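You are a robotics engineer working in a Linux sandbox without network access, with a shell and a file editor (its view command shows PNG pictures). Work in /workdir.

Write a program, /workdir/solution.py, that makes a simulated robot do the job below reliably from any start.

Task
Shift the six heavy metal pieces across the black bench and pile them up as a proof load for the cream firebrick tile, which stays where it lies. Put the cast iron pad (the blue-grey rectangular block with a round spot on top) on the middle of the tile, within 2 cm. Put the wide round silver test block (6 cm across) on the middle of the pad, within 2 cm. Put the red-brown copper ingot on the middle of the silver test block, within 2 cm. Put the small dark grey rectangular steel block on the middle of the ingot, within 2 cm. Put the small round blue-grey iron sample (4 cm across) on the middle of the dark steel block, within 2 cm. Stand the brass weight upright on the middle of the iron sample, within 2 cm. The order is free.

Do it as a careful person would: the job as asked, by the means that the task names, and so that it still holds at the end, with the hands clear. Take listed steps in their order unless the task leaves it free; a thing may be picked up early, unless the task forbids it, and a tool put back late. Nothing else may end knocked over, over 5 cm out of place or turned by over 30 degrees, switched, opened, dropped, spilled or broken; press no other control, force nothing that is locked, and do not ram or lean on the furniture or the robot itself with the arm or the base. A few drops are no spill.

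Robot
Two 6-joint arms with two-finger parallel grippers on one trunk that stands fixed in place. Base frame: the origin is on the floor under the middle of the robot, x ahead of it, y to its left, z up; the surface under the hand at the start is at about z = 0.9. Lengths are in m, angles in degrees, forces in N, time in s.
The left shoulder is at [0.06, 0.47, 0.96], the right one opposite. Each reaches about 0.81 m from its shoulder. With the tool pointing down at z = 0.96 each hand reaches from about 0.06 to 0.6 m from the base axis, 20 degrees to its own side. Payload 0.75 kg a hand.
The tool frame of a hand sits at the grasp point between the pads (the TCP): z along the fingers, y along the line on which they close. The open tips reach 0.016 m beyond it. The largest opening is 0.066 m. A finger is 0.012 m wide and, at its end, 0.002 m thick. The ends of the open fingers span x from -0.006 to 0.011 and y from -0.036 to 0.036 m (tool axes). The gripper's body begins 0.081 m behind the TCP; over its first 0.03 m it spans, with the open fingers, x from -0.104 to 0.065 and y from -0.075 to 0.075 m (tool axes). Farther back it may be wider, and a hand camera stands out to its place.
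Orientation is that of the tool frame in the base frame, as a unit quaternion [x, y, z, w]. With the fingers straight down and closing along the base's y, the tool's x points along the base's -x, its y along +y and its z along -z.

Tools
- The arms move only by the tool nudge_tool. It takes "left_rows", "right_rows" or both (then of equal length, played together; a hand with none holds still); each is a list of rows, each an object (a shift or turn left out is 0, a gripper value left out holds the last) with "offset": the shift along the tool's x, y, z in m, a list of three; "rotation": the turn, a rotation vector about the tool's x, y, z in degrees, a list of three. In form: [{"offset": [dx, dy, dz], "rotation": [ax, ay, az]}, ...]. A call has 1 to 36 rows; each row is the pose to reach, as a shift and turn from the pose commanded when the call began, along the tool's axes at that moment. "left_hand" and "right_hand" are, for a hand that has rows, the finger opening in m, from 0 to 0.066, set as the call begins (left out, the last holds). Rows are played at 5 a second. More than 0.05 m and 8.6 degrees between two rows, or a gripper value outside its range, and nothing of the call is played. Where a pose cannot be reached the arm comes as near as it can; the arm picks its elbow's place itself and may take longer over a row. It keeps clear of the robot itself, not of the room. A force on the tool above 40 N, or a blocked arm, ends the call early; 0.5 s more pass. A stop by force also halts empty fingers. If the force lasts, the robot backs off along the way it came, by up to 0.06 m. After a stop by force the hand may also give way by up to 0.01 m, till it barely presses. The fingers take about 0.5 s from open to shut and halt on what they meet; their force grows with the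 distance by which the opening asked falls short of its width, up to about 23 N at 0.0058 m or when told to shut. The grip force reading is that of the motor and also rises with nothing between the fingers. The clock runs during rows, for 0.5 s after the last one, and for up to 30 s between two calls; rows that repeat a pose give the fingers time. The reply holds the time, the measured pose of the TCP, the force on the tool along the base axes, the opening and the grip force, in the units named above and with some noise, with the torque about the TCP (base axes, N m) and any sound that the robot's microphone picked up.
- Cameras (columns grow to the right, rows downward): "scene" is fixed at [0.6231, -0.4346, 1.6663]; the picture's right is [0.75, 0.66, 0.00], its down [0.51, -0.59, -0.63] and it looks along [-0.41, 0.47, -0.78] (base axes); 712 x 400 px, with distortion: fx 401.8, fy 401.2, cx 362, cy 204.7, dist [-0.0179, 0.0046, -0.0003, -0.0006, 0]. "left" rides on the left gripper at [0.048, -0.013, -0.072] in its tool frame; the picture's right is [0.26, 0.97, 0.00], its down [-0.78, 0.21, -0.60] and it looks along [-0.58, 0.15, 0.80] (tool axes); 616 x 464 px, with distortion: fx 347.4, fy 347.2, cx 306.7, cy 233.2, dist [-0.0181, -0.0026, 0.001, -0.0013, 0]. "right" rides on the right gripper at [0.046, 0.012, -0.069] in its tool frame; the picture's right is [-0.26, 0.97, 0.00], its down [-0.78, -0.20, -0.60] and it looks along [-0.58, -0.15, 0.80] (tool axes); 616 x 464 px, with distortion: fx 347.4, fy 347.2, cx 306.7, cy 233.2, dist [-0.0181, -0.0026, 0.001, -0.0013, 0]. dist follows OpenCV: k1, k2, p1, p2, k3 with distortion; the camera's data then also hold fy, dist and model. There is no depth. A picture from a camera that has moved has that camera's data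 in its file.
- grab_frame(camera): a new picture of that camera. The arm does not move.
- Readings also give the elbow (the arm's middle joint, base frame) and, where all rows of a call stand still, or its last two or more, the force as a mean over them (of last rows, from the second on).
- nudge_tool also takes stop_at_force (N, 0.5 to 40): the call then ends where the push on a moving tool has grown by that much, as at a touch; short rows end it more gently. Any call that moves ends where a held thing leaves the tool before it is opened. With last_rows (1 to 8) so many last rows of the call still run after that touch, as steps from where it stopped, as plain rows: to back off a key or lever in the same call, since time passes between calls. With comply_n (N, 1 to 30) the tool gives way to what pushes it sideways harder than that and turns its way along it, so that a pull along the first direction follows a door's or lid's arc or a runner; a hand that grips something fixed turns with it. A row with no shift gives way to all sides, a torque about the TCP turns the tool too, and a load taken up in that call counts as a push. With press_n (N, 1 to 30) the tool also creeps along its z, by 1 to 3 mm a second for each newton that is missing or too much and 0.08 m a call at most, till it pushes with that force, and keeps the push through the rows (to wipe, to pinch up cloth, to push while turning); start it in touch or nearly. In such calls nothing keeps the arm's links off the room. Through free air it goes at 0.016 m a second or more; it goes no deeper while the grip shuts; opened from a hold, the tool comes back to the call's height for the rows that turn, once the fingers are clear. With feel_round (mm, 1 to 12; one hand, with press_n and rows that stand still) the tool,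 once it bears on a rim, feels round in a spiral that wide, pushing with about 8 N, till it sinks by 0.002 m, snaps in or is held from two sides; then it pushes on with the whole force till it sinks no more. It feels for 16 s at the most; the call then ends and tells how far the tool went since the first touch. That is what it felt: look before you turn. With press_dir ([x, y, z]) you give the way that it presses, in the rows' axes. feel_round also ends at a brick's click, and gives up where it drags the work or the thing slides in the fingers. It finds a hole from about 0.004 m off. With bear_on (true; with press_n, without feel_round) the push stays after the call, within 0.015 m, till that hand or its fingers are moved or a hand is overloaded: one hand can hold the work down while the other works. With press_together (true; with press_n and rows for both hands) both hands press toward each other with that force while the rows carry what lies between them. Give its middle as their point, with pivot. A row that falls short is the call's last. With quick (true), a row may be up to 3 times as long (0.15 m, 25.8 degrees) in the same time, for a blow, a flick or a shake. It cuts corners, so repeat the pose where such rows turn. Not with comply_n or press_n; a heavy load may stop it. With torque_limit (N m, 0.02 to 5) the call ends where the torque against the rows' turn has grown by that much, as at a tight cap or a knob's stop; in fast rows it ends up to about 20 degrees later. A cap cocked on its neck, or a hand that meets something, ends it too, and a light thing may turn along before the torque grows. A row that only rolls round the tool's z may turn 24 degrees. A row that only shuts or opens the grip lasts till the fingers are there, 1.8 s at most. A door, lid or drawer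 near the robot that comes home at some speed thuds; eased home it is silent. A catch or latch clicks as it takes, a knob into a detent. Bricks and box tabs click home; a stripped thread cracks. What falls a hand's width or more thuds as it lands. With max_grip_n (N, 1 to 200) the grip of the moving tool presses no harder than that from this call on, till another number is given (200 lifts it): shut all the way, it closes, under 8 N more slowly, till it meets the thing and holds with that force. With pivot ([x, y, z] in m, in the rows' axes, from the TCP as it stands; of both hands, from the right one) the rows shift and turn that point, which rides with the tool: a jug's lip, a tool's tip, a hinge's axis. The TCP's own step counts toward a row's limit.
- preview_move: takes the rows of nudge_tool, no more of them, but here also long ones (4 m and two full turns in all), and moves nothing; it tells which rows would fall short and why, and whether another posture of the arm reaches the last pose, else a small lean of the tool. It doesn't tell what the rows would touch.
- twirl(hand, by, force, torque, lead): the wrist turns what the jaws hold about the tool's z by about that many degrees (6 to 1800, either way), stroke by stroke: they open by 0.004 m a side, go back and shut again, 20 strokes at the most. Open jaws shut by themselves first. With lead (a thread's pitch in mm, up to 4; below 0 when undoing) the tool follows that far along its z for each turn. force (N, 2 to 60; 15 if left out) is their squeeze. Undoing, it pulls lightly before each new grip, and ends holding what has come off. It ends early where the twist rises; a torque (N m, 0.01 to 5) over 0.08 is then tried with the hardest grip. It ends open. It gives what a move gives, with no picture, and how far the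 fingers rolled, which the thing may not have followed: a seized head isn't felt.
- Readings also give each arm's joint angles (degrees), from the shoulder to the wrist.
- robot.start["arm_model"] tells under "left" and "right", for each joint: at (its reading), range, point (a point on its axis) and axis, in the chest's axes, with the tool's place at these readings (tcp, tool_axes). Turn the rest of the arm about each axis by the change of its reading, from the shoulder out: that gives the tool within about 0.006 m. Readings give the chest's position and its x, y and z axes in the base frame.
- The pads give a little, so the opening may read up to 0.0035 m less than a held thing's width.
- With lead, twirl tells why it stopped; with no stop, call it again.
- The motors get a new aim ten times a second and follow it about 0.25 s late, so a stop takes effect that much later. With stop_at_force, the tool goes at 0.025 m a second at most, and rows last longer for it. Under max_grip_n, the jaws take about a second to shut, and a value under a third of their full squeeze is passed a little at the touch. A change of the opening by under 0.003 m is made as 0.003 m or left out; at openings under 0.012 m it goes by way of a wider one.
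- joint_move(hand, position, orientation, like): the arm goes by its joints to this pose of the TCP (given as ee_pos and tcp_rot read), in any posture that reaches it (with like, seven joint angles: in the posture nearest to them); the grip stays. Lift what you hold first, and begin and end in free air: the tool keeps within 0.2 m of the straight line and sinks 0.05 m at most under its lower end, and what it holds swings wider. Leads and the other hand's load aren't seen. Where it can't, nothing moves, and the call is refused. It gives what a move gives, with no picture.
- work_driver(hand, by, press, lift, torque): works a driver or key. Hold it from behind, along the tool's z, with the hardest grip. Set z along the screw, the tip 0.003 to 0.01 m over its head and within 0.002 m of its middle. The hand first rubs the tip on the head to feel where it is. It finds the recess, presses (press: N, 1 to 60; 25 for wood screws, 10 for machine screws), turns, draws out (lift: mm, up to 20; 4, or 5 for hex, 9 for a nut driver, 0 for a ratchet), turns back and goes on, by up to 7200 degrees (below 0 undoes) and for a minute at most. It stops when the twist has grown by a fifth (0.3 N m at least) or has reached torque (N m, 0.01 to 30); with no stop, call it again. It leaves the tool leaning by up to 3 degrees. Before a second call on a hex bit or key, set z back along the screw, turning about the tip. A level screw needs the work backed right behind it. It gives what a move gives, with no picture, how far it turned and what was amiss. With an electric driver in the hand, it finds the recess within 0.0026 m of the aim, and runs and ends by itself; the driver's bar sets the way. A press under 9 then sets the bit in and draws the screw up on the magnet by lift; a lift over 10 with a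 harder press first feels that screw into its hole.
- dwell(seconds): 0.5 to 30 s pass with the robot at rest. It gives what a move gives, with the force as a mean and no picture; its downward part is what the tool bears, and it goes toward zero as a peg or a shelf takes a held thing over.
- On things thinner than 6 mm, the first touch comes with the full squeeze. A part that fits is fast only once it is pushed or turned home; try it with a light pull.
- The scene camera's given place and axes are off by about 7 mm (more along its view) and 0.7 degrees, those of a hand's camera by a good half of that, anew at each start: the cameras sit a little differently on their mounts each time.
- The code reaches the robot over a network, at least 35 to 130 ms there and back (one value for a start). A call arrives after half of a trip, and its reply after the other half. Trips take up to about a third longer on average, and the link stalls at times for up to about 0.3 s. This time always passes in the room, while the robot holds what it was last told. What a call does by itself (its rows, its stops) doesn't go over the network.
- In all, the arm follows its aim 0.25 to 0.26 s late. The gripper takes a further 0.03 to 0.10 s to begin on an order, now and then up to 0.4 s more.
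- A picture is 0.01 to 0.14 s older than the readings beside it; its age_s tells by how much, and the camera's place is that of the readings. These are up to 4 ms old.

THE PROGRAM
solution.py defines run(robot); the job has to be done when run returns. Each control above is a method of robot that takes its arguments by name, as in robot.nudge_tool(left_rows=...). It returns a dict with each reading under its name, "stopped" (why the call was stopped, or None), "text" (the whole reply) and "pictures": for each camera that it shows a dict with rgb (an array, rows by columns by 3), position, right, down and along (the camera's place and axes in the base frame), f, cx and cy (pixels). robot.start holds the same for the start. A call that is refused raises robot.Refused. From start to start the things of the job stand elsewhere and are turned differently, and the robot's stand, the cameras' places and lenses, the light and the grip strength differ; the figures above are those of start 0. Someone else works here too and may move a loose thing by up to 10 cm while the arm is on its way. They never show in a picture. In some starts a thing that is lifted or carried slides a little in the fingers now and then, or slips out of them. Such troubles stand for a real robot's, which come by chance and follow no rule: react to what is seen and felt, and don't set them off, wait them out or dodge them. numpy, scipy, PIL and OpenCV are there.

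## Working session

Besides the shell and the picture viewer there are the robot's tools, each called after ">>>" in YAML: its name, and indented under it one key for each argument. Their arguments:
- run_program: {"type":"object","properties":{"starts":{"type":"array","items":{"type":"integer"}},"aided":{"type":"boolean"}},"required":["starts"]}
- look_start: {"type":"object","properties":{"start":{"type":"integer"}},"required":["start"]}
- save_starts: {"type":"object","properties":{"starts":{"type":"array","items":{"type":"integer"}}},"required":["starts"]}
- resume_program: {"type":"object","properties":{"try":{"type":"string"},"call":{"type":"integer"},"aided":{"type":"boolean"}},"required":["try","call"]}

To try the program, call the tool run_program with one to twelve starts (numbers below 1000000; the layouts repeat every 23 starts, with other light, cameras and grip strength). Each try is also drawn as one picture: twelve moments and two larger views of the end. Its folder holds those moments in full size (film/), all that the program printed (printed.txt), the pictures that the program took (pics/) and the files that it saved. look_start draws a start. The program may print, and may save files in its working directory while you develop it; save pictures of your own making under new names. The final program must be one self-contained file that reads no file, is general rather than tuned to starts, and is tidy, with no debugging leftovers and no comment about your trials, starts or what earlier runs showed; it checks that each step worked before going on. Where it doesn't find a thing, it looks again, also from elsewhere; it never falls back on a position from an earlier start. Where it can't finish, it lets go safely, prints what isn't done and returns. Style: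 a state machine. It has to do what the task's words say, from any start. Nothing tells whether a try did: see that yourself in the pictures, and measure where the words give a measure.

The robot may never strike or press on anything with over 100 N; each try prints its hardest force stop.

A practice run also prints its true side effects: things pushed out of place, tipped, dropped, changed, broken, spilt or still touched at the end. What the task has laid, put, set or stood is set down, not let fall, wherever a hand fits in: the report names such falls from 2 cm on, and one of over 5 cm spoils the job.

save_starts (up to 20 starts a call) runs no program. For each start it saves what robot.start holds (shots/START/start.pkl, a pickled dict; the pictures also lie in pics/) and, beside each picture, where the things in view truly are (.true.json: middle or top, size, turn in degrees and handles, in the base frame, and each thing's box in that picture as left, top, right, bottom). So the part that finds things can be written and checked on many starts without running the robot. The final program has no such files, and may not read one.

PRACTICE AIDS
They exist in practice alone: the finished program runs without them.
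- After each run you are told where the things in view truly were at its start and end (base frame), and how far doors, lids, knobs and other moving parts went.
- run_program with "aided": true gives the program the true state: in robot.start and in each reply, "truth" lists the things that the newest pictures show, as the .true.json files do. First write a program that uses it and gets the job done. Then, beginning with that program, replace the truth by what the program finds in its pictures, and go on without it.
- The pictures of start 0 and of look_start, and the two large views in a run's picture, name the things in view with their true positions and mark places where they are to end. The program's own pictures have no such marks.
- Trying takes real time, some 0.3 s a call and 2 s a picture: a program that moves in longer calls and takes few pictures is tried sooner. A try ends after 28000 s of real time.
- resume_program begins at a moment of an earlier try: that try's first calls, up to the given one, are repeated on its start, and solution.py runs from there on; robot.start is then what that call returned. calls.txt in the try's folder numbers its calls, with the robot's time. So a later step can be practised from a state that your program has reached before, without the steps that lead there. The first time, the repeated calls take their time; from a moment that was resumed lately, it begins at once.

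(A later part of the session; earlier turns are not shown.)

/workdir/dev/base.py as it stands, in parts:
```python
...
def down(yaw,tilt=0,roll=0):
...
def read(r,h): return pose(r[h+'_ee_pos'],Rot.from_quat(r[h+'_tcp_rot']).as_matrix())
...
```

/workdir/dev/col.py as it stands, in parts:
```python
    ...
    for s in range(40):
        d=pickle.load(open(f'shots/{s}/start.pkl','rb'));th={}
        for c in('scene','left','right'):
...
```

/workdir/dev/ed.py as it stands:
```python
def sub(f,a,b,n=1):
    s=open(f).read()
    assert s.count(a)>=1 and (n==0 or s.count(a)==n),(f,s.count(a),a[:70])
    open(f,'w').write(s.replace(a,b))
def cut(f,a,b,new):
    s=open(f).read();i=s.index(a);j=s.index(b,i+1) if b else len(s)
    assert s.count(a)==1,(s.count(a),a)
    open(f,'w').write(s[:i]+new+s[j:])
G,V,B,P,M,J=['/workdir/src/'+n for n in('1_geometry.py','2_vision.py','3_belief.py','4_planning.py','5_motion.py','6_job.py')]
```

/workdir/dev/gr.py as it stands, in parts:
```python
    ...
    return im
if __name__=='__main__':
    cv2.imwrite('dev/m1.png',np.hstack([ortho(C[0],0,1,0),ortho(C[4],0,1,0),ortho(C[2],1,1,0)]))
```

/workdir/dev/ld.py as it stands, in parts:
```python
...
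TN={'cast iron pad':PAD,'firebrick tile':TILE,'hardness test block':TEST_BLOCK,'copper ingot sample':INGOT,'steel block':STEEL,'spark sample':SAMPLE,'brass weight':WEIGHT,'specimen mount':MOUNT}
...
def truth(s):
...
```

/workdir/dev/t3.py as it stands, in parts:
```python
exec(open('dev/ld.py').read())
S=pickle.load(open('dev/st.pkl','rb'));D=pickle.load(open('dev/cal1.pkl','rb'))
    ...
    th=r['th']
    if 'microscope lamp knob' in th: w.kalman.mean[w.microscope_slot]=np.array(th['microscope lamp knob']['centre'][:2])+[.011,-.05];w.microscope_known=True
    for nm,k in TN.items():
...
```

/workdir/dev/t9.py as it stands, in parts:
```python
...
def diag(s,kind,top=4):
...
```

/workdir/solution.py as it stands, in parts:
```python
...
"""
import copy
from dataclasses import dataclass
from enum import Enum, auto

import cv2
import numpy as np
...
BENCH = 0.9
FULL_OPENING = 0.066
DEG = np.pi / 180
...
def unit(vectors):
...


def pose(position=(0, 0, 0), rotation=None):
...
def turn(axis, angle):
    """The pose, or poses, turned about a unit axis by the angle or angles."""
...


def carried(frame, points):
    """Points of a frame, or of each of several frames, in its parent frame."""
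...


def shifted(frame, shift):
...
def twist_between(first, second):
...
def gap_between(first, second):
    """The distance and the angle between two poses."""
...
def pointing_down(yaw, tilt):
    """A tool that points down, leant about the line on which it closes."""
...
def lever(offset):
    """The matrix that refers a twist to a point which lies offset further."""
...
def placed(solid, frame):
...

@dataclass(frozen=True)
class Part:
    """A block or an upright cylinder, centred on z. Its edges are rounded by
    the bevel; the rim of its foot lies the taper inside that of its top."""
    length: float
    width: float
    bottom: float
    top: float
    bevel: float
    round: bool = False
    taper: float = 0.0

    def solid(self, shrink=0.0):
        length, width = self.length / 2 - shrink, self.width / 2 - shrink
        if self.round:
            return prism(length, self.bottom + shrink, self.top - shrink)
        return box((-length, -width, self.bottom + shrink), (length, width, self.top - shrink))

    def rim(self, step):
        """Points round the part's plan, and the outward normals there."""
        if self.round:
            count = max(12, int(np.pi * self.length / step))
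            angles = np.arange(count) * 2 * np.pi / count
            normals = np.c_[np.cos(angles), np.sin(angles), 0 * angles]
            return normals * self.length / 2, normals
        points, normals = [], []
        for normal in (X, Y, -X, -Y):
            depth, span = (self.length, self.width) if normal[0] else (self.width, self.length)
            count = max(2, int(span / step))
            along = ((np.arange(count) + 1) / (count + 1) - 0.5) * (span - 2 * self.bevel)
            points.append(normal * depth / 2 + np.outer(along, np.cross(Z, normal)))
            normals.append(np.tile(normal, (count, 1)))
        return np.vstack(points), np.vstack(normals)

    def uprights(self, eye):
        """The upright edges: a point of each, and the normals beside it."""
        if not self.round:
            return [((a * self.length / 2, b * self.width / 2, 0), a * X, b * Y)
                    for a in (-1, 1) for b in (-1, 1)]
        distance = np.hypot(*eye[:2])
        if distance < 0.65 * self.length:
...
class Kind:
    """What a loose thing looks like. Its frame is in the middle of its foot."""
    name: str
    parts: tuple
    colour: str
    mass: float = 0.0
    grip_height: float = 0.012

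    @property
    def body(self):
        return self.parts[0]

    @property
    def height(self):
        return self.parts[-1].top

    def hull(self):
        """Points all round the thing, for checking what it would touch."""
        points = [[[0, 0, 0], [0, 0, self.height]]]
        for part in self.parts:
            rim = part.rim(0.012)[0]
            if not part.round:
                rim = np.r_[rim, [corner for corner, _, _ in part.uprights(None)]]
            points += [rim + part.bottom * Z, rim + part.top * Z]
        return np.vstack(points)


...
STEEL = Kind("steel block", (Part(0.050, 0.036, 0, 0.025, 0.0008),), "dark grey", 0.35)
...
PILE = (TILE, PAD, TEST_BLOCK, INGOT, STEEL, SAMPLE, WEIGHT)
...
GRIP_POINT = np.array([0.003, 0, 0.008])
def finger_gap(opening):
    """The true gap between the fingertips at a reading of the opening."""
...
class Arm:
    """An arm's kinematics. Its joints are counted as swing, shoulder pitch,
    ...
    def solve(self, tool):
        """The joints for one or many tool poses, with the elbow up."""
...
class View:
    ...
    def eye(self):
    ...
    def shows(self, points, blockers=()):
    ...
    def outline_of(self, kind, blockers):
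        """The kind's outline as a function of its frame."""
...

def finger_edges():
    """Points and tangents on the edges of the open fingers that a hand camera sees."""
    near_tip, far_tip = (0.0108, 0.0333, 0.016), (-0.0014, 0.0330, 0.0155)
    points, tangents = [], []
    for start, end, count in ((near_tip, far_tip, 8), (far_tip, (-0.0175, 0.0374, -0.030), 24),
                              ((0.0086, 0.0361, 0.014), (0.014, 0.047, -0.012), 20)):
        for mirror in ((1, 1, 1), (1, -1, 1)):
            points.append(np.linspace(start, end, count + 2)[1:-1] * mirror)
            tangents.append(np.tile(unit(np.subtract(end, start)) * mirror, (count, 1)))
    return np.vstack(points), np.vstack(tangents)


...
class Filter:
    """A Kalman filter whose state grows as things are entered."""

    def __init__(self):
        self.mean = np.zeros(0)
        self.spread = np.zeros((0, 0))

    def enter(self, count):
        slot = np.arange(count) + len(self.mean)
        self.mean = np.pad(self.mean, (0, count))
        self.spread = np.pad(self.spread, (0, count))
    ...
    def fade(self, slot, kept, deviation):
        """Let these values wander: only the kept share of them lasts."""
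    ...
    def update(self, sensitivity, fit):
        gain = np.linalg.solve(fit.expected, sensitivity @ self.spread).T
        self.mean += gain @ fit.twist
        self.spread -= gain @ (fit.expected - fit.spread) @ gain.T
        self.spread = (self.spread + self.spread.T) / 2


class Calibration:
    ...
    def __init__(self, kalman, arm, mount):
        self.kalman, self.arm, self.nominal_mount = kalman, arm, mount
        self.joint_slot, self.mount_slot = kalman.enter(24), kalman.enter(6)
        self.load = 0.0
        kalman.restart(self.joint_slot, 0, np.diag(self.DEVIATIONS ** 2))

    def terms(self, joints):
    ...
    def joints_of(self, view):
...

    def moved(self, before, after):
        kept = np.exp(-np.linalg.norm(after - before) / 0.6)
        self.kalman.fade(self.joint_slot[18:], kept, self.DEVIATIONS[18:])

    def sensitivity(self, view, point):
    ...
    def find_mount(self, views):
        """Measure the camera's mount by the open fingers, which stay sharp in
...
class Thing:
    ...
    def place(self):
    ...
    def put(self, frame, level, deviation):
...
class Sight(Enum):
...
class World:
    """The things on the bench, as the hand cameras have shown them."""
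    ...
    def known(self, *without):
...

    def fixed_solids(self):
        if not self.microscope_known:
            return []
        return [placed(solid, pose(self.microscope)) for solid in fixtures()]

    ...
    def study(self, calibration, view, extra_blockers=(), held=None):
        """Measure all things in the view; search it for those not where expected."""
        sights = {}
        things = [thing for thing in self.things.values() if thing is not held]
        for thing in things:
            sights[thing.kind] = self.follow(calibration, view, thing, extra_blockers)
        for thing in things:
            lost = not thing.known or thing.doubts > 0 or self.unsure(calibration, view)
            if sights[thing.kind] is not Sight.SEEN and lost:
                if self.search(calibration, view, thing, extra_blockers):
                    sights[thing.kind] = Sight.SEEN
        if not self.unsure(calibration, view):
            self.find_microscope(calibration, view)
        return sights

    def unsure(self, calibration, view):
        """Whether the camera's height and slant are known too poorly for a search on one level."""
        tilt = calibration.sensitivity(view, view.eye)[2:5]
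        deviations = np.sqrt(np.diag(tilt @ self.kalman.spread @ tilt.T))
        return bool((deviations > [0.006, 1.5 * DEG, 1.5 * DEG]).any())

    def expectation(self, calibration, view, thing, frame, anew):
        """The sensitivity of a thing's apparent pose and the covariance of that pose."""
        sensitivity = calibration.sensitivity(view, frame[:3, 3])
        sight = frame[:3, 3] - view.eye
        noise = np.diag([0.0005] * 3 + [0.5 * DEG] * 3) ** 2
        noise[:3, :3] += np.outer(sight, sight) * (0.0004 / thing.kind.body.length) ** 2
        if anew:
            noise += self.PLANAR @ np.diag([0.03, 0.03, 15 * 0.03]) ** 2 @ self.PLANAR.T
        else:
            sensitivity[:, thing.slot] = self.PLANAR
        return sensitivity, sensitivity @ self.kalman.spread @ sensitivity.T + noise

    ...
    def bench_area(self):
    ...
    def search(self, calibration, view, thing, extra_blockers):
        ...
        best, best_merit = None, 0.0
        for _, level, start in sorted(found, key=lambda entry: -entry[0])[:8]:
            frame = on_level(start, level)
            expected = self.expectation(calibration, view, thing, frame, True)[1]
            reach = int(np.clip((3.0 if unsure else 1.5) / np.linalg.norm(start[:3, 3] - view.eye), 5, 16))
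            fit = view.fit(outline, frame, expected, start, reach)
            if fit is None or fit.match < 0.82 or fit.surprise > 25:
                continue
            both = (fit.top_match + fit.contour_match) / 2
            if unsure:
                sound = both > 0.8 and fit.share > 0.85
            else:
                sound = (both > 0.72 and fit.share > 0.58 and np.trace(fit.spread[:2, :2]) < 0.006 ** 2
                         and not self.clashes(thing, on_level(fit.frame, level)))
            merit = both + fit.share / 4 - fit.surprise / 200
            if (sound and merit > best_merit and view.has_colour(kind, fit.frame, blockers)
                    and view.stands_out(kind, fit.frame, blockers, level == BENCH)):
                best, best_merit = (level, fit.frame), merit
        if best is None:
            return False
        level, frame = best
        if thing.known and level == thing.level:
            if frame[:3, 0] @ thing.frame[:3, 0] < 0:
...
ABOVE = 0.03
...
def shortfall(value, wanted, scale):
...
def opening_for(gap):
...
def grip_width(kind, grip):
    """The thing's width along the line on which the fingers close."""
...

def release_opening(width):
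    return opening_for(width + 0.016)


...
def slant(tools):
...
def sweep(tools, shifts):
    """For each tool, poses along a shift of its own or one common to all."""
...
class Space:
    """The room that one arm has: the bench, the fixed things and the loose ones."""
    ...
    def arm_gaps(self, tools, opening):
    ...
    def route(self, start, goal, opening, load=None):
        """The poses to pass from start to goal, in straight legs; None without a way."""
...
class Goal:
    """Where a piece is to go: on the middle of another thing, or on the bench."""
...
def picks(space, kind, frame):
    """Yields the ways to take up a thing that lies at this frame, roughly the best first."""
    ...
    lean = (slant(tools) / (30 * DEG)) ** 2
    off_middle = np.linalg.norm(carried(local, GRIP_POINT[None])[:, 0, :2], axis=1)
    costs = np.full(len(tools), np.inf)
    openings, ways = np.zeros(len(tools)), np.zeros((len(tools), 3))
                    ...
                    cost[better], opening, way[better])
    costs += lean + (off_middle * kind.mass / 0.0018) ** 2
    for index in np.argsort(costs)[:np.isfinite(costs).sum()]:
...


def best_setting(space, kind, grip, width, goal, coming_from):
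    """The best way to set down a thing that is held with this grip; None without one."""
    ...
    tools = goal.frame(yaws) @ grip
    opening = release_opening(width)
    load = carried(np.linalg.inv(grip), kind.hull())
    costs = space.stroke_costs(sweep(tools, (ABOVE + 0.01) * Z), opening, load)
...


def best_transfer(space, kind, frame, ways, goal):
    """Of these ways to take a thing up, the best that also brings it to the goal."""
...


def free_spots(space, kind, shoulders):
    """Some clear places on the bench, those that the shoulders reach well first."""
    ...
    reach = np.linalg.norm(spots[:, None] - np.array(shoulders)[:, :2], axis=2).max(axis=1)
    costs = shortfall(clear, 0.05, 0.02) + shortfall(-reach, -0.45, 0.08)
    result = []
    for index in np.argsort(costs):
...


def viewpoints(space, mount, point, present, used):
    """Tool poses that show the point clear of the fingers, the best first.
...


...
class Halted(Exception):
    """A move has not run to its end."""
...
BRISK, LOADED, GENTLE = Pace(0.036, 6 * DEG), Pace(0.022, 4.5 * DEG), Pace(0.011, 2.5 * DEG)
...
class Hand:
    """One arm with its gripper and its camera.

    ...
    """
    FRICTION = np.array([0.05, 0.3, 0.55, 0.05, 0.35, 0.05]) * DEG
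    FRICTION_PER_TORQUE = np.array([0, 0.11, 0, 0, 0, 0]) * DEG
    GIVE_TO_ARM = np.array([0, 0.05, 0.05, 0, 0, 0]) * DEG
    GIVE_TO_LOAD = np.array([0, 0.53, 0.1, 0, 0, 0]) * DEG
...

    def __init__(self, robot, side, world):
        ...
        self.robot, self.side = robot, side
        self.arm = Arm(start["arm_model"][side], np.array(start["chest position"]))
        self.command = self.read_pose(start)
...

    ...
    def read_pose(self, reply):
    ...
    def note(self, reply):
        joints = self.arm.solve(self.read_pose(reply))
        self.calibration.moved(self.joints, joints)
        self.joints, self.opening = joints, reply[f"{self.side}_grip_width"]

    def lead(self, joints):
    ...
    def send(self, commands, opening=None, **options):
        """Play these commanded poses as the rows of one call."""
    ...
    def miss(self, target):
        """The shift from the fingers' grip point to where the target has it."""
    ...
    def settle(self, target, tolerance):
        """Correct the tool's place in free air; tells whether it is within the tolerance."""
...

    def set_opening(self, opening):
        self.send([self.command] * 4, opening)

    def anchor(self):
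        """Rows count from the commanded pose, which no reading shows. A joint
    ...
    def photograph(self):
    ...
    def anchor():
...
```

```bash
cd /workdir && python - <<'E'
exec(open('dev/ed.py').read())
# --- belief
sub(B,"""    def moved(self, before, after):
        kept = np.exp(-np.linalg.norm(after - before) / 0.6)
        self.kalman.fade(self.joint_slot[18:], kept, self.DEVIATIONS[18:])
""","""    def visit(self, view):
        \"\"\"Forget the errors that belong to the posture of the last picture.\"\"\"
        joints = self.joints_of(view)
        kept = np.exp(-np.linalg.norm(joints - self.pictured) / 0.6)
        self.kalman.fade(self.joint_slot[18:], kept, self.DEVIATIONS[18:])
        self.pictured = joints
""")
sub(B,"""        self.load = 0.0
        kalman.restart""","""        self.load = 0.0
        self.pictured = self.USUAL
        kalman.restart""")
sub(B,"""        sights = {}
        things =""","""        calibration.visit(view)
        sights = {}
        things =""")
sub(B,"""        self.mean += gain @ fit.twist
        self.spread -= gain @ (fit.expected - fit.spread) @ gain.T
        self.spread = (self.spread + self.spread.T) / 2
""","""        step = gain @ fit.twist
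        self.mean += step
        self.spread -= gain @ (fit.expected - fit.spread) @ gain.T
        self.spread = (self.spread + self.spread.T) / 2 + np.diag((self.CURVATURE * step) ** 2)
""")
sub(B,'''    """A Kalman filter whose state grows as things are entered."""
''','''    """A Kalman filter whose state grows as things are entered. As the model
    is not linear, a share of each step remains in doubt."""
    CURVATURE = 0.05
''')
sub(B,"noise = np.diag([0.0005] * 3 + [0.5 * DEG] * 3) ** 2","noise = np.diag([0.0005] * 3 + [0.4 * DEG + 3 * thing.kind.body.bevel] * 3) ** 2")
sub(M,"""        joints = self.arm.solve(self.read_pose(reply))
        self.calibration.moved(self.joints, joints)
        self.joints, self.opening = joints, reply[f"{self.side}_grip_width"]
""","""        self.joints = self.arm.solve(self.read_pose(reply))
        self.opening = reply[f"{self.side}_grip_width"]
""")
sub(M,"""    FRICTION = np.array([0.05, 0.3, 0.55, 0.05, 0.35, 0.05]) * DEG""","""    FRICTION = np.array([0.1, 0.25, 0.5, 0.15, 0.25, 0.15]) * DEG""")
sub(M,"np.array([0, 0.05, 0.05, 0, 0, 0])","np.array([0, 0.12, 0.2, 0, 0, 0])")
sub(M,"""    def set_opening(self, opening):""","""    def lower_to_touch(self, reach):
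        \"\"\"Sink in short steps till the tool stays behind; tells whether it did.\"\"\"
        command, height = self.command, self.tool[2, 3]
        for depth in np.arange(0.0025, reach, 0.0025):
            self.send([shifted(command, -depth * Z)] * 2)
            if self.tool[2, 3] > height - depth + 0.0024:
                return True
        return False

    def set_opening(self, opening):""")
# --- planning
cut(P,"def best_transfer","def free_spots","")
sub(P,'''def viewpoints(space''','''@dataclass
class Transfer:
    """One piece's way from where it lies to a goal."""
    hand: object
    piece: Thing
    pick: Pick
    goal: Goal
    yaw: float
    cost: float


class Planner:
    """Chooses the hand and the grip. Where the direct way is awkward, it sets
    the piece down on the bench in between, or first clears a neighbour away."""
    AWKWARD = 5.0
    EXTRA_TRANSFER = 1.5

    def __init__(self, world, hands):
        self.world, self.hands = world, hands
        self.failures = []

    def note_failure(self, transfer):
        self.failures.append((transfer.hand, transfer.piece.frame @ transfer.pick.grip))

    def mistrust(self, hand, tool):
        return 1.5 * sum(other is hand and (gap_between(tool, failed) < [0.015, 12 * DEG]).all()
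                         for other, failed in self.failures)

    def best(self, piece, frame, goals, *cleared):
        """For each goal that it can be brought to, the piece's best transfer."""
        kind, result = piece.kind, {}
        for hand in self.hands:
            space = Space(self.world, hand.arm, piece, *cleared)
            ways = list(islice(picks(space, kind, frame), 60))
            for index, goal in enumerate(goals):
                for pick in ways:
                    cost = pick.cost + self.mistrust(hand, frame @ pick.grip) + 0.4 * hand.parked
                    if goal.support:
                        cost += imbalance(kind, pick.grip)
                    if index in result and cost >= result[index].cost:
                        continue
                    setting = best_setting(space, kind, pick.grip, goal, frame @ pick.grip)
                    if setting and (index not in result or cost + setting.cost < result[index].cost):
                        result[index] = Transfer(hand, piece, pick, goal, setting.yaw, cost + setting.cost)
        return list(result.values())

    def to_bench(self, piece, *keep_clear):
        """The piece's transfers to free spots on the bench."""
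        shoulders = [hand.arm.shoulder for hand in self.hands]
        spots = free_spots(Space(self.world, self.hands[0].arm, piece), piece.kind, shoulders, keep_clear)
        return self.best(piece, piece.frame, [Goal(spot=spot) for spot in spots])

    def next_transfer(self, piece, goal):
        """The first transfer on the piece's best way to its goal; None without a way."""
        options = [(transfer.cost, transfer) for transfer in self.best(piece, piece.frame, [goal])]
        if not options or options[0][0] > self.AWKWARD:
            for first in self.to_bench(piece):
                for second in self.best(piece, first.goal.frame(first.yaw), [goal]):
                    options.append((first.cost + second.cost + self.EXTRA_TRANSFER, first))
            for other in self.world.known(piece):
                if (other.kind in PILE[1:] and other.level == BENCH and not self.world.lying_on(other)
                        and np.linalg.norm(other.place - piece.place) < 0.11):
                    for second in self.best(piece, piece.frame, [goal], other):
                        options += [(first.cost + second.cost + self.EXTRA_TRANSFER, first)
                                    for first in self.to_bench(other, piece.place)]
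        return min(options, key=lambda option: option[0])[1] if options else None


def viewpoints(space''')
sub(P,"def free_spots(space, kind, shoulders):","def free_spots(space, kind, shoulders, keep_clear=()):")
sub(P,"""    costs = shortfall(clear, 0.05, 0.02) + shortfall(-reach, -0.45, 0.08)
""","""    for place in keep_clear:
        clear = np.minimum(clear, np.linalg.norm(spots - place, axis=1) - 0.09)
    costs = shortfall(clear, 0.05, 0.02) + shortfall(-reach, -0.45, 0.08)
""")
sub(P,"def best_setting(space, kind, grip, width, goal, coming_from):","def best_setting(space, kind, grip, goal, coming_from):")
sub(P,"opening = release_opening(width)\n    load","opening = release_opening(kind, grip)\n    load")
sub(P,"""def release_opening(width):
    return opening_for(width + 0.016)
""","""def release_opening(kind, grip):
    return opening_for(grip_width(kind, grip) + 0.016)


def imbalance(kind, grip):
    \"\"\"The cost of holding a thing beside its middle.\"\"\"
    point = carried(grip, GRIP_POINT[None])[..., 0, :2]
    return (np.linalg.norm(point, axis=-1) * kind.mass / 0.0018) ** 2
""")
sub(P,"""    off_middle = np.linalg.norm(carried(local, GRIP_POINT[None])[:, 0, :2], axis=1)
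""","")
sub(P,"costs += lean + (off_middle * kind.mass / 0.0018) ** 2","costs += lean + imbalance(kind, local)")
sub(G,"from enum import Enum, auto\n","from enum import Enum, auto\nfrom itertools import islice\n")
sub(B,"""    def fixed_solids(self):""","""    def lying_on(self, thing):
        \"\"\"The things that are piled over this one, the lowest first.\"\"\"
        above = [other for other in self.known(thing) if other.level > thing.top - 0.001
                 and np.linalg.norm(other.place - thing.place) < thing.kind.body.length / 2 + 0.01]
        return sorted(above, key=lambda other: other.level)

    def fixed_solids(self):""")
sub(V,"def finger_edges():",'''def fit_held(view, tool, kind, grip):
    """The grip as the picture shows it, or None. A held thing may have slid
    between the fingers, or turned about the line on which they close."""
    frame = tool @ np.linalg.inv(grip)
    point = carried(tool, GRIP_POINT[None])[0]
    axes = lever(frame[:3, 3] - point) @ np.kron(np.eye(2), tool[:3, :3])
    outline = view.outline_of(kind, ())
    best = None
    for doubt, slides, angles in ((1, [0], [0]), (3, [0, 0.005, 0.01], [0, -9, 9, -18, 18])):
        deviations = [0.002 * doubt, 0.001, 0.002 * doubt, 1.2 * DEG, 3 * doubt * DEG, 1.5 * DEG]
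        expected = axes @ np.diag(deviations) ** 2 @ axes.T
        for slide, angle in product(slides, angles):
            start = pose(point - slide * Z) @ turn(tool[:3, 1], angle * DEG) @ pose(-point) @ frame
            fit = view.fit(outline, frame, expected, start, 12)
            if fit and fit.surprise < 30 and (best is None or fit.both > best.both):
                best = fit
        if best and best.match > 0.8 and best.both > 0.7:
            return np.linalg.inv(best.frame) @ tool
    return None


def finger_edges():''')
sub(V,"""    @property
    def surprise(self):""","""    @property
    def both(self):
        return (self.top_match + self.contour_match) / 2

    @property
    def surprise(self):""")
sub(B,"""            both = (fit.top_match + fit.contour_match) / 2
""","")
sub(B,"sound = both > 0.8","sound = fit.both > 0.8")
sub(B,"sound = (both > 0.72","sound = (fit.both > 0.72")
sub(B,"merit = both +","merit = fit.both +")
sub(G,"import islice\n","import islice, product\n")
E
cat > src/6_job.py <<'E'


# ------------------------------------------------------------------ the job

class State(Enum):
    SURVEY = auto()
    CHOOSE = auto()
    SEARCH = auto()
    APPROACH = auto()
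    GRIP = auto()
    LIFT = auto()
    CARRY = auto()
    SET_DOWN = auto()
    RELEASE = auto()
    RECOVER = auto()
    INSPECT = auto()
    GIVE_UP = auto()
    FINISH = auto()
    DONE = auto()


class Job:
    """The state machine. Each state is a method that returns the next state."""
    # Views from in front of the bench: the tool's y, its yaw and its tilt.
    TOURS = {"right": ((-0.30, 0, -20), (-0.22, 0, -38), (-0.15, 45, -25), (-0.05, 20, -12), (-0.10, -25, -15)),
             "left": ((0.15, 10, -15), (0.03, -20, -15), (0.10, -45, -25), (0.20, 30, -10), (0.28, 0, -12))}
    CLEAR_X, CLEAR_Z = 0.235, 1.12
    CENTRED, ACCEPTED = 0.009, 0.016
    MOST_SETBACKS, MOST_TRANSFERS = 30, 30

    def __init__(self, robot):
        self.robot = robot
        self.world = World()
        self.hands = [Hand(robot, side, self.world) for side in ("right", "left")]
        self.planner = Planner(self.world, self.hands)
        self.hand = self.hands[0]
        self.transfer = self.setting = self.sought = None
        self.held = None
        self.placings = Counter()
        self.surveys = self.setbacks = self.unconfirmed = 0

    def run(self):
        state = State.SURVEY
        while state is not State.DONE:
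            try:
                state = getattr(self, state.name.lower())()
            except Halted as reason:
                ending = {State.GIVE_UP: State.FINISH, State.FINISH: State.DONE}
                state = self.setback(f"A move has ended early: {reason}", State.RECOVER)
        self.report()

    def setback(self, message, state):
        print(message)
        self.setbacks += 1
        return state

    # ---- what the states share

    @property
    def piece(self):
        return self.transfer.piece

    def pile(self):
        """The tile and the pieces that are in their places on it."""
        things = [self.world.things[kind] for kind in PILE]
        count = 1
        for lower, upper in zip(things, things[1:]):
            tolerance = self.ACCEPTED if self.placings[upper] > 1 or self.world.lying_on(upper) else self.CENTRED
            if not (lower.known and upper.known and abs(upper.level - lower.top) < 0.001
                    and np.linalg.norm(upper.place - lower.place) < tolerance):
                break
            count += 1
        return things[:count]

    def look(self):
        """Take a picture; measure the held piece and all else that it shows."""
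        hand = self.hand
        view = hand.photograph()
        if self.held is None:
            return self.world.study(hand.calibration, view)
        grip = fit_held(view, hand.tool, self.piece.kind, self.held)
        if grip is not None:
            self.held = grip
        frame = hand.tool @ np.linalg.inv(self.held)
        solids = [placed(part.solid(-0.002), frame) for part in self.piece.kind.parts]
        sights = self.world.study(hand.calibration, view, solids, self.piece)
        return {**sights, self.piece.kind: Sight.MISSING if grip is None else Sight.SEEN}

    def travel(self, target, opening=FULL_OPENING):
        """Take the hand there on a free path; tells whether there was one."""
        hand = self.hand
        space = Space(self.world, hand.arm)
        if self.held is None:
            path, pace = space.route(hand.tool, target, opening), BRISK
        else:
            load = carried(np.linalg.inv(self.held), self.piece.kind.hull())
            path, pace, opening = space.route(hand.tool, target, hand.opening, load), LOADED, None
        if path is not None:
            hand.move(path, pace, opening)
        return path is not None

    def rest_pose(self, hand):
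        return pose((self.CLEAR_X, 1.06 * hand.arm.shoulder[1], self.CLEAR_Z + 0.03)) @ pointing_down(0, 0)

    def park(self):
        if not (self.hand.parked or self.travel(self.rest_pose(self.hand))):
            raise Halted("there is no free way to the hand's rest")
        self.hand.parked = True

    def change_to(self, hand):
        if hand is not self.hand:
            self.park()
            self.hand = hand

    def look_at(self, point, used):
        """Look at a point from a place not yet used. Gives the sights, or None if there is no such place."""
        for hand in sorted(self.hands, key=lambda hand: hand is not self.hand):
            mount = hand.calibration.mount()
            for tool in viewpoints(Space(self.world, hand.arm), mount, point, hand.tool, used)[:3]:
                self.change_to(hand)
                if self.travel(tool):
                    used.append((tool @ mount)[:3, 3])
                    return self.look()
        return None

    def holding(self):
        """Whether the fingers stand as far apart as the piece is wide."""
        width = grip_width(self.piece.kind, self.transfer.pick.grip)
        return -0.006 < finger_gap(self.hand.opening) - width < 0.004

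    # ---- the states

    def survey(self):
        """Picture the bench from in front of it with one hand after the other."""
        views = {hand: [] for hand in self.hands}
        for hand in self.hands:
            views[hand].append(hand.photograph())
            rest = self.rest_pose(hand)
            hand.move([pose((self.CLEAR_X, hand.tool[1, 3], rest[2, 3]), rest[:3, :3])], BRISK, FULL_OPENING, False)
            hand.anchor()
        for hand, other in (self.hands[::-1], self.hands):
            other.move([self.rest_pose(other)], BRISK)
            other.parked = True
            for y, yaw, tilt in self.TOURS[hand.side]:
                turned = pointing_down((yaw + 8 * self.surveys) * DEG, (tilt + 4 * self.surveys) * DEG)
                hand.move([pose((self.CLEAR_X, y - 0.03 * self.surveys, self.CLEAR_Z)) @ turned], BRISK)
                views[hand].append(hand.photograph())
        self.hand = self.hands[0]
        self.surveys += 1
        ready = all([hand.calibration.find_mount(views[hand]) for hand in self.hands])
        for hand in self.hands:
            ready &= self.world.survey(hand.calibration, views[hand])
        if ready and self.world.microscope_known:
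            return State.CHOOSE
        return self.setback("The survey has not shown enough.", State.SURVEY if self.surveys < 3 else State.GIVE_UP)

    def choose(self):
        """Decide on the next transfer, once all that it depends on has been seen."""
        if self.setbacks > self.MOST_SETBACKS or sum(self.placings.values()) > self.MOST_TRANSFERS:
            return State.GIVE_UP
        pile = self.pile()
        rest = [self.world.things[kind] for kind in PILE[len(pile):]]
        for thing in (pile[-1], *rest):
            if not thing.known or thing.doubts > 0 and thing in (pile[-1], *rest[:1]):
                self.sought = thing
                return State.SEARCH
        if not rest:
            return State.INSPECT
        in_the_way = [thing for thing in self.world.lying_on(pile[-1]) + self.world.lying_on(rest[0])
                      if thing is not rest[0]]
        if in_the_way:
            transfers = self.planner.to_bench(max(in_the_way, key=lambda thing: thing.level))
            self.transfer = min(transfers, key=lambda transfer: transfer.cost, default=None)
        else:
            self.transfer = self.planner.next_transfer(rest[0], Goal(pile[-1]))
        if self.transfer is None:
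            return self.setback(f"There is no way to move the {rest[0].kind.name}.", State.GIVE_UP)
        return State.APPROACH

    def search(self):
        """Look for a thing where it was last, and then all over the bench."""
        thing, used = self.sought, []
        spots = self.world.open_spots()
        if thing.known:
            spots.sort(key=lambda spot: np.linalg.norm(spot[:2] - thing.place))
            for _ in range(3):
                sights = self.look_at(np.r_[thing.place, thing.top], used)
                if sights and sights[thing.kind] is Sight.SEEN:
                    return State.CHOOSE
            thing.known = False
        for spot in 2 * spots:
            self.look_at(spot, used[-len(spots):] if False else used)
            if thing.known:
                return State.CHOOSE
        return self.setback(f"The {thing.kind.name} is nowhere to be seen.", State.GIVE_UP)

    def approach(self):
        """Bring the open fingers round the piece, with a look at each stage."""
        hand, piece, pick = self.transfer.hand, self.piece, self.transfer.pick
        planned = piece.frame
        self.change_to(hand)
        if not self.travel(shifted(planned @ pick.grip, pick.hover), pick.opening):
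            self.planner.note_failure(self.transfer)
            return self.setback(f"There is no free way to the {piece.kind.name}.", State.CHOOSE)
        tips = carried(pick.grip, np.array([[0.004, 0, 0.016]]))[0, 2]
        near = min(0.6, (piece.kind.body.top - tips + 0.008) / pick.hover[2])
        trouble = self.check_piece(planned, True)
        for share in (near, 0):
            if trouble is None:
                target = shifted(piece.frame @ pick.grip, share * pick.hover)
                hand.move([target], GENTLE, free=share > 0)
                if share == 0 and hand.miss(target) @ unit(pick.hover) < -0.005:
                    self.planner.note_failure(self.transfer)
                    trouble = f"The fingers have not got round the {piece.kind.name}."
                    break
                trouble = self.check_piece(planned, False)
            if trouble is None:
                hand.settle(shifted(piece.frame @ pick.grip, share * pick.hover), 0.0015 if share else 0.0025)
        if trouble is None:
            return State.GRIP
        hand.move([shifted(planned @ pick.grip, pick.hover)], GENTLE)
        return self.setback(trouble, State.CHOOSE)

    def check_piece(self, planned, must_show):
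        """Look at the piece, and tell what speaks against going on, if anything."""
        piece, pick = self.piece, self.transfer.pick
        sight = self.look()[piece.kind]
        if (gap_between(planned, piece.frame) > [0.012, 10 * DEG]).any():
            return f"The {piece.kind.name} lies elsewhere than planned."
        if sight is not Sight.SEEN and (must_show or sight is Sight.MISSING and self.unconfirmed < 1):
            self.unconfirmed += 1
            piece.doubts += 1
            if self.unconfirmed > 1:
                self.planner.note_failure(self.transfer)
            return f"The {piece.kind.name} does not show where it is expected."
        space = Space(self.world, self.hand.arm, piece)
        stroke = sweep((piece.frame @ pick.grip)[None], pick.hover)
        if (space.arm_gaps(stroke, pick.opening) < space.needed - 0.0025).any():
            return f"There is no room for the fingers at the {piece.kind.name}."
        return None

    def grip(self):
        hand, pick = self.hand, self.transfer.pick
        grip = np.linalg.inv(self.piece.frame) @ hand.tool
        hand.set_opening(0.0)
        if not self.holding():
            hand.set_opening(pick.opening)
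            hand.move([shifted(hand.tool, pick.hover)], GENTLE)
            self.planner.note_failure(self.transfer)
            self.piece.doubts += 1
            return self.setback(f"The fingers have not closed on the {self.piece.kind.name}.", State.CHOOSE)
        across = pick.grip[:3, 1]
        point = carried(grip, GRIP_POINT[None])[0]
        self.held = shifted(grip, -(point @ across) * across)
        self.piece.known, self.unconfirmed = False, 0
        return State.LIFT

    def lift(self):
        hand = self.hand
        *slides, rise = self.transfer.pick.lift
        for slide in slides:
            hand.move([shifted(hand.tool, slide)], GENTLE, free=False)
        hand.calibration.load = self.piece.kind.mass
        hand.move([shifted(hand.tool, rise)], GENTLE)
        if not self.holding():
            return self.setback(f"The {self.piece.kind.name} has not come up.", State.RECOVER)
        self.look()
        return State.CARRY

    def target(self, height=0.0):
        """The tool's pose with the held piece this high over its goal."""
        return shifted(self.transfer.goal.frame(self.setting.yaw) @ self.held, height * Z)

    def carry(self):
        hand, kind = self.hand, self.piece.kind
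        space = Space(self.world, hand.arm)
        self.setting = best_setting(space, kind, self.held, self.transfer.goal, hand.tool)
        if self.setting is None or not self.travel(self.target(ABOVE + 0.01)):
            return self.setback(f"There is no way to set the {kind.name} down.", State.GIVE_UP)
        if not self.holding():
            return self.setback(f"The {kind.name} has left the fingers.", State.RECOVER)
        return State.SET_DOWN

    def set_down(self):
        """Bring the piece down in stages, and last by feel."""
        hand = self.hand
        for height in (0.012, 0.004):
            self.look()
            hand.move([self.target(height)], GENTLE)
            hand.settle(self.target(height), 0.0015)
        if not hand.lower_to_touch(0.016):
            hand.move([self.target(ABOVE)], GENTLE)
            return self.setback(f"Nothing bears the {self.piece.kind.name} where it should.", State.CARRY)
        return State.RELEASE

    def release(self):
        hand, piece = self.hand, self.piece
        piece.put(hand.tool @ np.linalg.inv(self.held), self.transfer.goal.frame(0)[2, 3], 0.003)
        piece.doubts = 1
        opening = release_opening(piece.kind, self.held)
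        self.held, hand.calibration.load = None, 0.0
        self.placings[piece] += 1
        hand.set_opening(opening)
        hand.move([shifted(hand.tool, self.setting.retreat)], GENTLE)
        self.look()
        return State.CHOOSE

    def recover(self):
        """After a stop: back away, and find out whether the piece is still held."""
        hand = self.hand
        if self.held is not None and not self.holding():
            print(f"The {self.piece.kind.name} has slipped out.")
            self.piece.put(hand.tool @ np.linalg.inv(self.held), BENCH, 0.01)
            self.piece.doubts = 1
            self.held, hand.calibration.load = None, 0.0
        hand.move([shifted(hand.tool, -ABOVE * hand.tool[:3, 2])], GENTLE, free=False)
        hand.anchor()
        if not self.world.microscope_known:
            return State.SURVEY
        return State.CHOOSE if self.held is None else State.CARRY

    def inspect(self):
        """Look at the whole pile from the side before calling the job done."""
        top = self.pile()[-1]
        top.doubts += 1
        self.look_at(np.r_[top.place, top.level], [])
        return State.FINISH if len(self.pile()) == len(PILE) and top.doubts == 0 else State.CHOOSE

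    def give_up(self):
        return State.FINISH

    def finish(self):
        self.park()
        return State.DONE

    def report(self):
        missing = [kind.name for kind in PILE[len(self.pile()):]]
        print("Not on the pile: " + ", ".join(missing) + "." if missing else "The pile is complete.")


def run(robot):
    Job(robot).run()
E
python - <<'E'
exec(open('/workdir/dev/ed.py').read())
sub(G,"import copy\n","import copy\nfrom collections import Counter\n")
sub(J,"used[-len(spots):] if False else used","used")
sub(B,"""    def unsure(self, calibration, view):""",'''    def survey(self, calibration, views):
        """Study a hand's first pictures. Those that come before the one which
        settles the calibration are studied again. Tells whether it is settled."""
        early = []
        for view in views:
            if self.unsure(calibration, view):
                early.append(view)
            self.study(calibration, view)
        for view in early:
            self.study(calibration, view)
        return not all(self.unsure(calibration, view) for view in views)

    def open_spots(self):
        """Points spread over the free bench, for a search."""
        low, high = self.bench_area()
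        spots = np.mgrid[low[0] + 0.05:high[0] - 0.1:0.15, low[1] + 0.07:high[1] - 0.1:0.15, BENCH + 0.02:1:1]
        return [spot for spot in spots.reshape(3, -1).T
                if all((solid[:, :3] @ spot + solid[:, 3]).max() > 0.02 for solid in self.fixed_solids())]

    def unsure(self, calibration, view):''')
E
cat > dev/tail.py <<'E'


# ---- development only
import pickle, time, traceback
np.set_printoptions(suppress=True, precision=1, linewidth=200)
class Rec:
    def __init__(s, r): s.r = r; s.start = r.start; s.Refused = r.Refused; s.log = [('start', {}, r.start)]
    def __getattr__(s, n):
        def f(**k):
            try: out = getattr(s.r, n)(**k)
            except s.Refused as e: s.log.append((n, k, str(e))); raise
            s.log.append((n, k, out)); return out
        return f
TRACE = []
def D(*a): TRACE.append(' '.join(map(str, a)))
def instrument():
    global fit_held
    def wrap(name):
        f = getattr(Job, name)
        def g(self):
            D('==', name, '#%d' % len(self.robot.log), 't=%.0f' % max([e[2].get('time_s', 0) for e in self.robot.log[-4:] if isinstance(e[2], dict)] + [0])); out = f(self)
            if name == 'choose' and out is State.APPROACH:
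                t = self.transfer; T = t.piece.frame @ t.pick.grip
                D('  plan', t.piece.kind.name, t.hand.side, 'cost %.1f' % t.cost, 'yaw %.0f tilt %.0f' % (np.arctan2(-T[0, 1], T[1, 1]) / DEG, np.arcsin(-t.pick.grip[2, 0]) / DEG), 'imb %.1f open %.0f' % (imbalance(t.piece.kind, t.pick.grip), 1000 * t.pick.opening), 'lift', 1000 * np.array(t.pick.lift).ravel(), 'to', t.goal.support.kind.name if t.goal.support else 1000 * t.goal.spot)
            if name in ('survey', 'inspect'): D('  world', *['%s %s' % (t.kind.name.split()[0], 1000 * np.r_[t.place, t.level]) for t in self.world.known()], 1000 * self.world.microscope)
            return out
        setattr(Job, name, g)
    for s in State:
        if s is not State.DONE: wrap(s.name.lower())
    sb = Job.setback
    def setback(self, m, s): D('!!', m); return sb(self, m, s)
    Job.setback = setback
    lk = Job.look
    def look(self):
        rel = lambda: {t: carried(np.linalg.inv(self.hand.tool), t.frame[None, :3, 3])[0] for t in self.world.known()}
        a = rel(); g = self.held; s = lk(self); b = rel()
        o = ['%s:%s%s' % (k.name[:3] + k.name.split()[-1][:1], v.name[0], '%.1f' % (1000 * np.linalg.norm(b[t] - a[t])) if t in a and t in b and v is Sight.SEEN else '') for k, v in s.items() if v is not Sight.OUT_OF_VIEW for t in [self.world.things[k]]]
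        D('  look#%d' % (len(self.robot.log) - 1), *o, '' if g is None else 'grip %s' % (twist_between(np.linalg.inv(g), np.linalg.inv(self.held)) * np.repeat([1000, 1 / DEG], 3)))
        return s
    Job.look = look
    mv = Hand.move
    def move(self, path, pace, opening=None, free=True):
        mv(self, path, pace, opening, free); D('  move', self.side[0], len(path), 'to', 1000 * path[-1][:3, 3], 'miss', 1000 * self.miss(path[-1]), 'ang %.1f' % (gap_between(self.tool, path[-1])[1] / DEG))
    Hand.move = move
    lo = Hand.lower_to_touch
    def lower(self, reach):
        a = self.tool; n = len(self.robot.log); out = lo(self, reach); D('  lowered', 1000 * (self.tool - a)[:3, 3], 'steps', len(self.robot.log) - n, out); return out
    Hand.lower_to_touch = lower
    so = Hand.set_opening
    def set_opening(self, o):
        a = self.tool; so(self, o); D('  opening %.1f -> %.1f' % (1000 * o, 1000 * self.opening), 'moved', 1000 * (self.tool - a)[:3, 3])
    Hand.set_opening = set_opening
def run(robot):
    instrument(); rec = Rec(robot)
    try: Job(rec).run()
    except Exception: D(traceback.format_exc()); print(traceback.format_exc()[-700:])
    finally:
        open('trace.txt', 'w').write('\n'.join(TRACE) + '\n'); pickle.dump(rec.log, open('log.pkl', 'wb'))
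E
cat > dev/mk.sh <<'E'
#!/bin/bash
cd /workdir; cat src/[0-9]*.py dev/tail.py > solution.py; python -c "import solution" && echo built
E
chmod +x dev/mk.sh; dev/mk.sh
cat > dev/t8.py <<'E'
exec(open('dev/ld.py').read())
class FH:
    def __init__(s,side,arm): s.side=side;s.arm=arm;s.parked=False
def mk(s):
    st=pickle.load(open(f'shots/{s}/start.pkl','rb'));th={}
    for k in(s,s+23):
        if k<40: th.update(truth(k))
    w=World()
    if 'microscope lamp knob' in th: o=np.array(th['microscope lamp knob']['centre'][:2])+[.011,-.05]
    else: o=np.array(th['focus knob']['centre'][:2])+[-.07,.1]
    w.kalman.mean[w.microscope_slot]=o;w.microscope_known=True
    for nm,k in TN.items():
        if nm in th: w.things[k].put(pose(th[nm]['centre'])@turn(Z,th[nm]['yaw']*DEG),BENCH,0.001)
    return st,w,{h:Arm(st['arm_model'][h],np.array(st['chest position'])) for h in('right','left')}
def desc(T): return 'y%.0f t%.0f'%(np.arctan2(-T[0,1],T[1,1])/DEG,np.arcsin(-T[2,0])/DEG)
if __name__=='__main__':
  for s in map(int,sys.argv[1:]):
    st,w,arms=mk(s);o='%2d'%s;t0=time.time();pl=Planner(w,[FH(h,a) for h,a in arms.items()])
    for sup,k in zip(PILE,PILE[1:]):
        t=w.things[k];goal=Goal(w.things[sup])
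        for it in range(4):
            tr=pl.next_transfer(t,goal) if t.known else None
            if tr is None: o+=' | %s NONE'%k.name;t.put(goal.frame(0),goal.support.top,.001);break
            p=tr.pick;kk=tr.piece.kind;sp=Space(w,tr.hand.arm);rest=pose((.235,1.06*tr.hand.arm.shoulder[1],1.15))@pointing_down(0,0)
            T=tr.piece.frame@p.grip
            r1=sp.route(rest,shifted(T,p.hover),p.opening)
            r2=Space(w,tr.hand.arm,tr.piece).route(shifted(T,sum(p.lift)),shifted(tr.goal.frame(tr.yaw)@p.grip,.04*Z),opening_for(grip_width(kk,p.grip)),carried(np.linalg.inv(p.grip),kk.hull()))
            o+=' | %s %s %.1f'%(kk.name.split()[-1][:3] if kk is not STEEL else 'ste',tr.hand.side[0],tr.cost)
            if tr.cost>3: o+=' t%.0f i%.0f'%(slant(p.grip)/DEG,imbalance(kk,p.grip))
            if len(p.lift)>1:o+=' slide'
            if r1 is None: o+=' NOROUTE1'
            if r2 is None: o+=' NOROUTE2'
            f=tr.goal.frame(tr.yaw);tr.piece.put(f,f[2,3],.001)
            if tr.goal.support: break
            o+=' >bench'
    print(o,'%.0fs'%(time.time()-t0),flush=True)
E
(python dev/t8.py $(seq 0 11) > /tmp/a.txt 2>&1 & python dev/t8.py $(seq 12 22) > /tmp/b.txt 2>&1; wait; cat /tmp/a.txt /tmp/b.txt)
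```

```text
built
 0 | pad r 0.0 | blo r 2.1 | ing r 0.1 | ste l 1.0 | sam r 3.8 t50 i0 | wei r 1.0 4s
 1 | pad r 0.3 | blo r 2.0 | ing r 0.0 | ste l 2.0 | sam l 3.5 t40 i0 | wei r 0.1 6s
 2 | pad r 0.1 | blo r 3.8 t30 i0 | ing r 0.0 | ste l 6.4 t20 i1 slide >bench | ste r 0.3 | sam r 1.8 | wei r 0.1 25s
 3 | pad r 0.1 | blo r 2.4 | ing r 0.1 | ste l 3.5 t50 i0 | sam r 1.3 | wei r 0.1 6s
 4 | pad r 0.2 | blo r 2.0 | ing r 0.0 | ste l 2.1 | sam l 1.9 | wei r 0.4 5s
 5 | pad r 0.2 | blo r 6.5 t30 i0 | ing r 0.1 | ste r 2.9 | sam l 3.4 t50 i0 | wei r 1.0 14s
 6 | pad r 0.0 | blo r 3.3 t20 i0 | ing r 0.0 | ste l 4.6 t40 i0 | sam r 2.8 | wei r 0.6 7s
 7 | pad r 0.1 | blo l 4.8 t30 i0 | ing r 0.5 | ste l 1.1 | sam l 0.1 >bench | sam r 0.4 | wei r 0.2 22s
 8 | pad r 0.1 | blo r 1.6 | ing r 0.0 | ste r 3.4 t20 i0 | sam r 7.6 t40 i0 slide | wei r 0.0 17s
 9 | pad r 0.2 | blo r 1.7 | ing r 0.0 | ste l 2.0 | sam r 1.0 | wei r 0.4 8s
10 | pad r 0.9 | blo r 2.3 | ing r 0.1 | ste r 3.6 t30 i0 | sam r 2.5 | wei r 0.4 7s
11 | pad r 4.1 t60 i0 | blo r 1.9 | ing r 0.0 | ste l 12.3 t30 i5 slide >bench | ste r 0.3 | sam r 2.1 | wei r 1.3 22s
12 | pad r 0.6 | blo l 6.6 t50 i0 | ing r 0.4 | ste l 13.4 t50 i1 slide | sam l 0.4 | wei r 2.8 18s
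13 | pad r 0.5 | blo l 4.0 t20 i0 | ing r 0.1 | ste l 4.6 t30 i0 | sam l 1.1 | wei r 0.4 6s
14 | pad r 4.0 t60 i0 | blo l 3.0 | ing r 0.0 | ste l 3.6 t20 i0 | sam l 2.2 | wei r 0.6 7s
15 | pad r 0.1 | blo r 2.3 | ing r 0.0 | ste l 2.4 | sam l 3.0 t40 i0 | wei r 0.7 7s
16 | pad r 2.5 | blo l 8.1 t30 i0 slide | ing r 0.1 | ste l 5.4 t30 i0 slide | sam l 1.7 | wei r 1.0 52s
17 | pad r 0.9 | blo l 5.9 t50 i0 | ing r 0.1 | ste r 11.6 t50 i0 slide | sam l 3.5 t50 i0 | wei r 0.4 37s
18 | pad r 4.4 t60 i0 NOROUTE2 | blo r 1.6 | ing r 0.0 | ste r 1.1 | sam r 1.0 | wei r 0.1 11s
19 | pad r 0.1 | blo r 4.3 t20 i0 | ing r 0.0 | ste r 2.5 | sam l 1.7 | wei r 0.1 6s
20 | pad r 0.4 | blo r 2.8 | ing r 2.4 | ste l 2.2 | sam l 2.1 | wei r 1.8 4s
21 | pad r 0.5 | blo r 2.1 | ing r 1.0 | ste l 6.1 t50 i0 | sam l 4.1 t30 i0 slide >bench | sam r 0.9 | wei r 1.8 7s
22 | pad r 0.3 | blo l 8.3 t40 i0 slide | ing r 0.1 | steel block NONE | sam l 3.9 t50 i0 | wei r 1.0 3s
```

>>> run_program:
  starts: [4]

```text
start 4: the program ran to its end; ended at 259 s after 169 calls; force stops 0; side effects: none; picture: runs/009_start4/film.png
truly, at the start (base frame, m): cast iron pad middle [0.379, -0.245, 0.91], turned -90.0 degrees; firebrick tile middle [0.355, -0.089, 0.916], turned 27.0 degrees; hardness test block middle [0.336, 0.025, 0.907], turned 75.0 degrees; copper ingot sample middle [0.455, -0.224, 0.911], turned -90.0 degrees; steel block middle [0.308, 0.109, 0.912], turned 6.0 degrees; spark sample middle [0.321, 0.212, 0.909], turned -44.0 degrees; brass weight middle [0.537, -0.108, 0.929], turned -118.0 degrees; metallurgical microscope photo button middle [0.385, 0.148, 0.946], slid to -0.0 (shut 0.0, open 0.004); metallurgical microscope power switch middle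 [0.385, 0.1, 0.941], turned to -0.0 degrees (shut 0.0, open 24.0); microscope lamp knob middle [0.379, 0.21, 0.94], turned to 0.0 degrees (shut 0.0, open 120.0); focus knob middle [0.46, 0.06, 0.948], turned to 0.0 degrees (shut 0.0, open 270.0); specimen mount middle [0.354, 0.28, 0.91], turned -110.0 degrees; objective turret middle [0.617, 0.158, 1.017], turned to 0.0 degrees (shut 0.0, open 120.0); dishes drawer middle [0.515, 0.12, 0.764], slid to 0.0 (shut 0.0, open 0.44)
truly, at the end (base frame, m): cast iron pad middle [0.355, -0.089, 0.942], turned -153.0 degrees; firebrick tile middle [0.355, -0.089, 0.916], turned 27.0 degrees; hardness test block middle [0.354, -0.087, 0.959], turned 71.0 degrees; copper ingot sample middle [0.354, -0.084, 0.978], turned -73.0 degrees; steel block middle [0.356, -0.085, 1.001], turned -59.0 degrees; spark sample middle [0.356, -0.086, 1.023], turned -74.0 degrees; brass weight middle [0.356, -0.085, 1.061], turned -103.0 degrees; specimen mount middle [0.354, 0.28, 0.91], turned -110.0 degrees; microscope lamp knob middle [0.379, 0.21, 0.94], turned to 0.0 degrees (shut 0.0, open 120.0); metallurgical microscope photo button middle [0.385, 0.148, 0.946], slid to -0.0 (shut 0.0, open 0.004)
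truly, parts that move: metallurgical microscope photo button slides from 0 (shut) to 4 (open) mm: -0 at the start, -0 to -0 on the way, -0 at the end; metallurgical microscope power switch turns from 0 (shut) to 24 (open) degrees: -0 at the start, -0 to -0 on the way, -0 at the end; microscope lamp knob turns from 0 (shut) to 120 (open) degrees: 0 at the start, 0 to 0 on the way, 0 at the end; focus knob turns from 0 (shut) to 270 (open) degrees: 0 at the start, 0 to 0 on the way, 0 at the end; objective turret turns from 0 (shut) to 120 (open) degrees: 0 at the start, 0 to 0 on the way, 0 at the end; dishes drawer slides from 0 (shut) to 440 (open) mm: 0 at the start, 0 to 0 on the way, 0 at the end; specimen dryer heat switch turns from 0 (shut) to 24 (open) degrees: -0 at the start, -0 to -0 on the way, -0 at the end; specimen dryer power switch turns from 0 (shut) to 24 (open) degrees: -0 at the start, -0 to -0 on the way, -0 at the end
The pile is complete.
```

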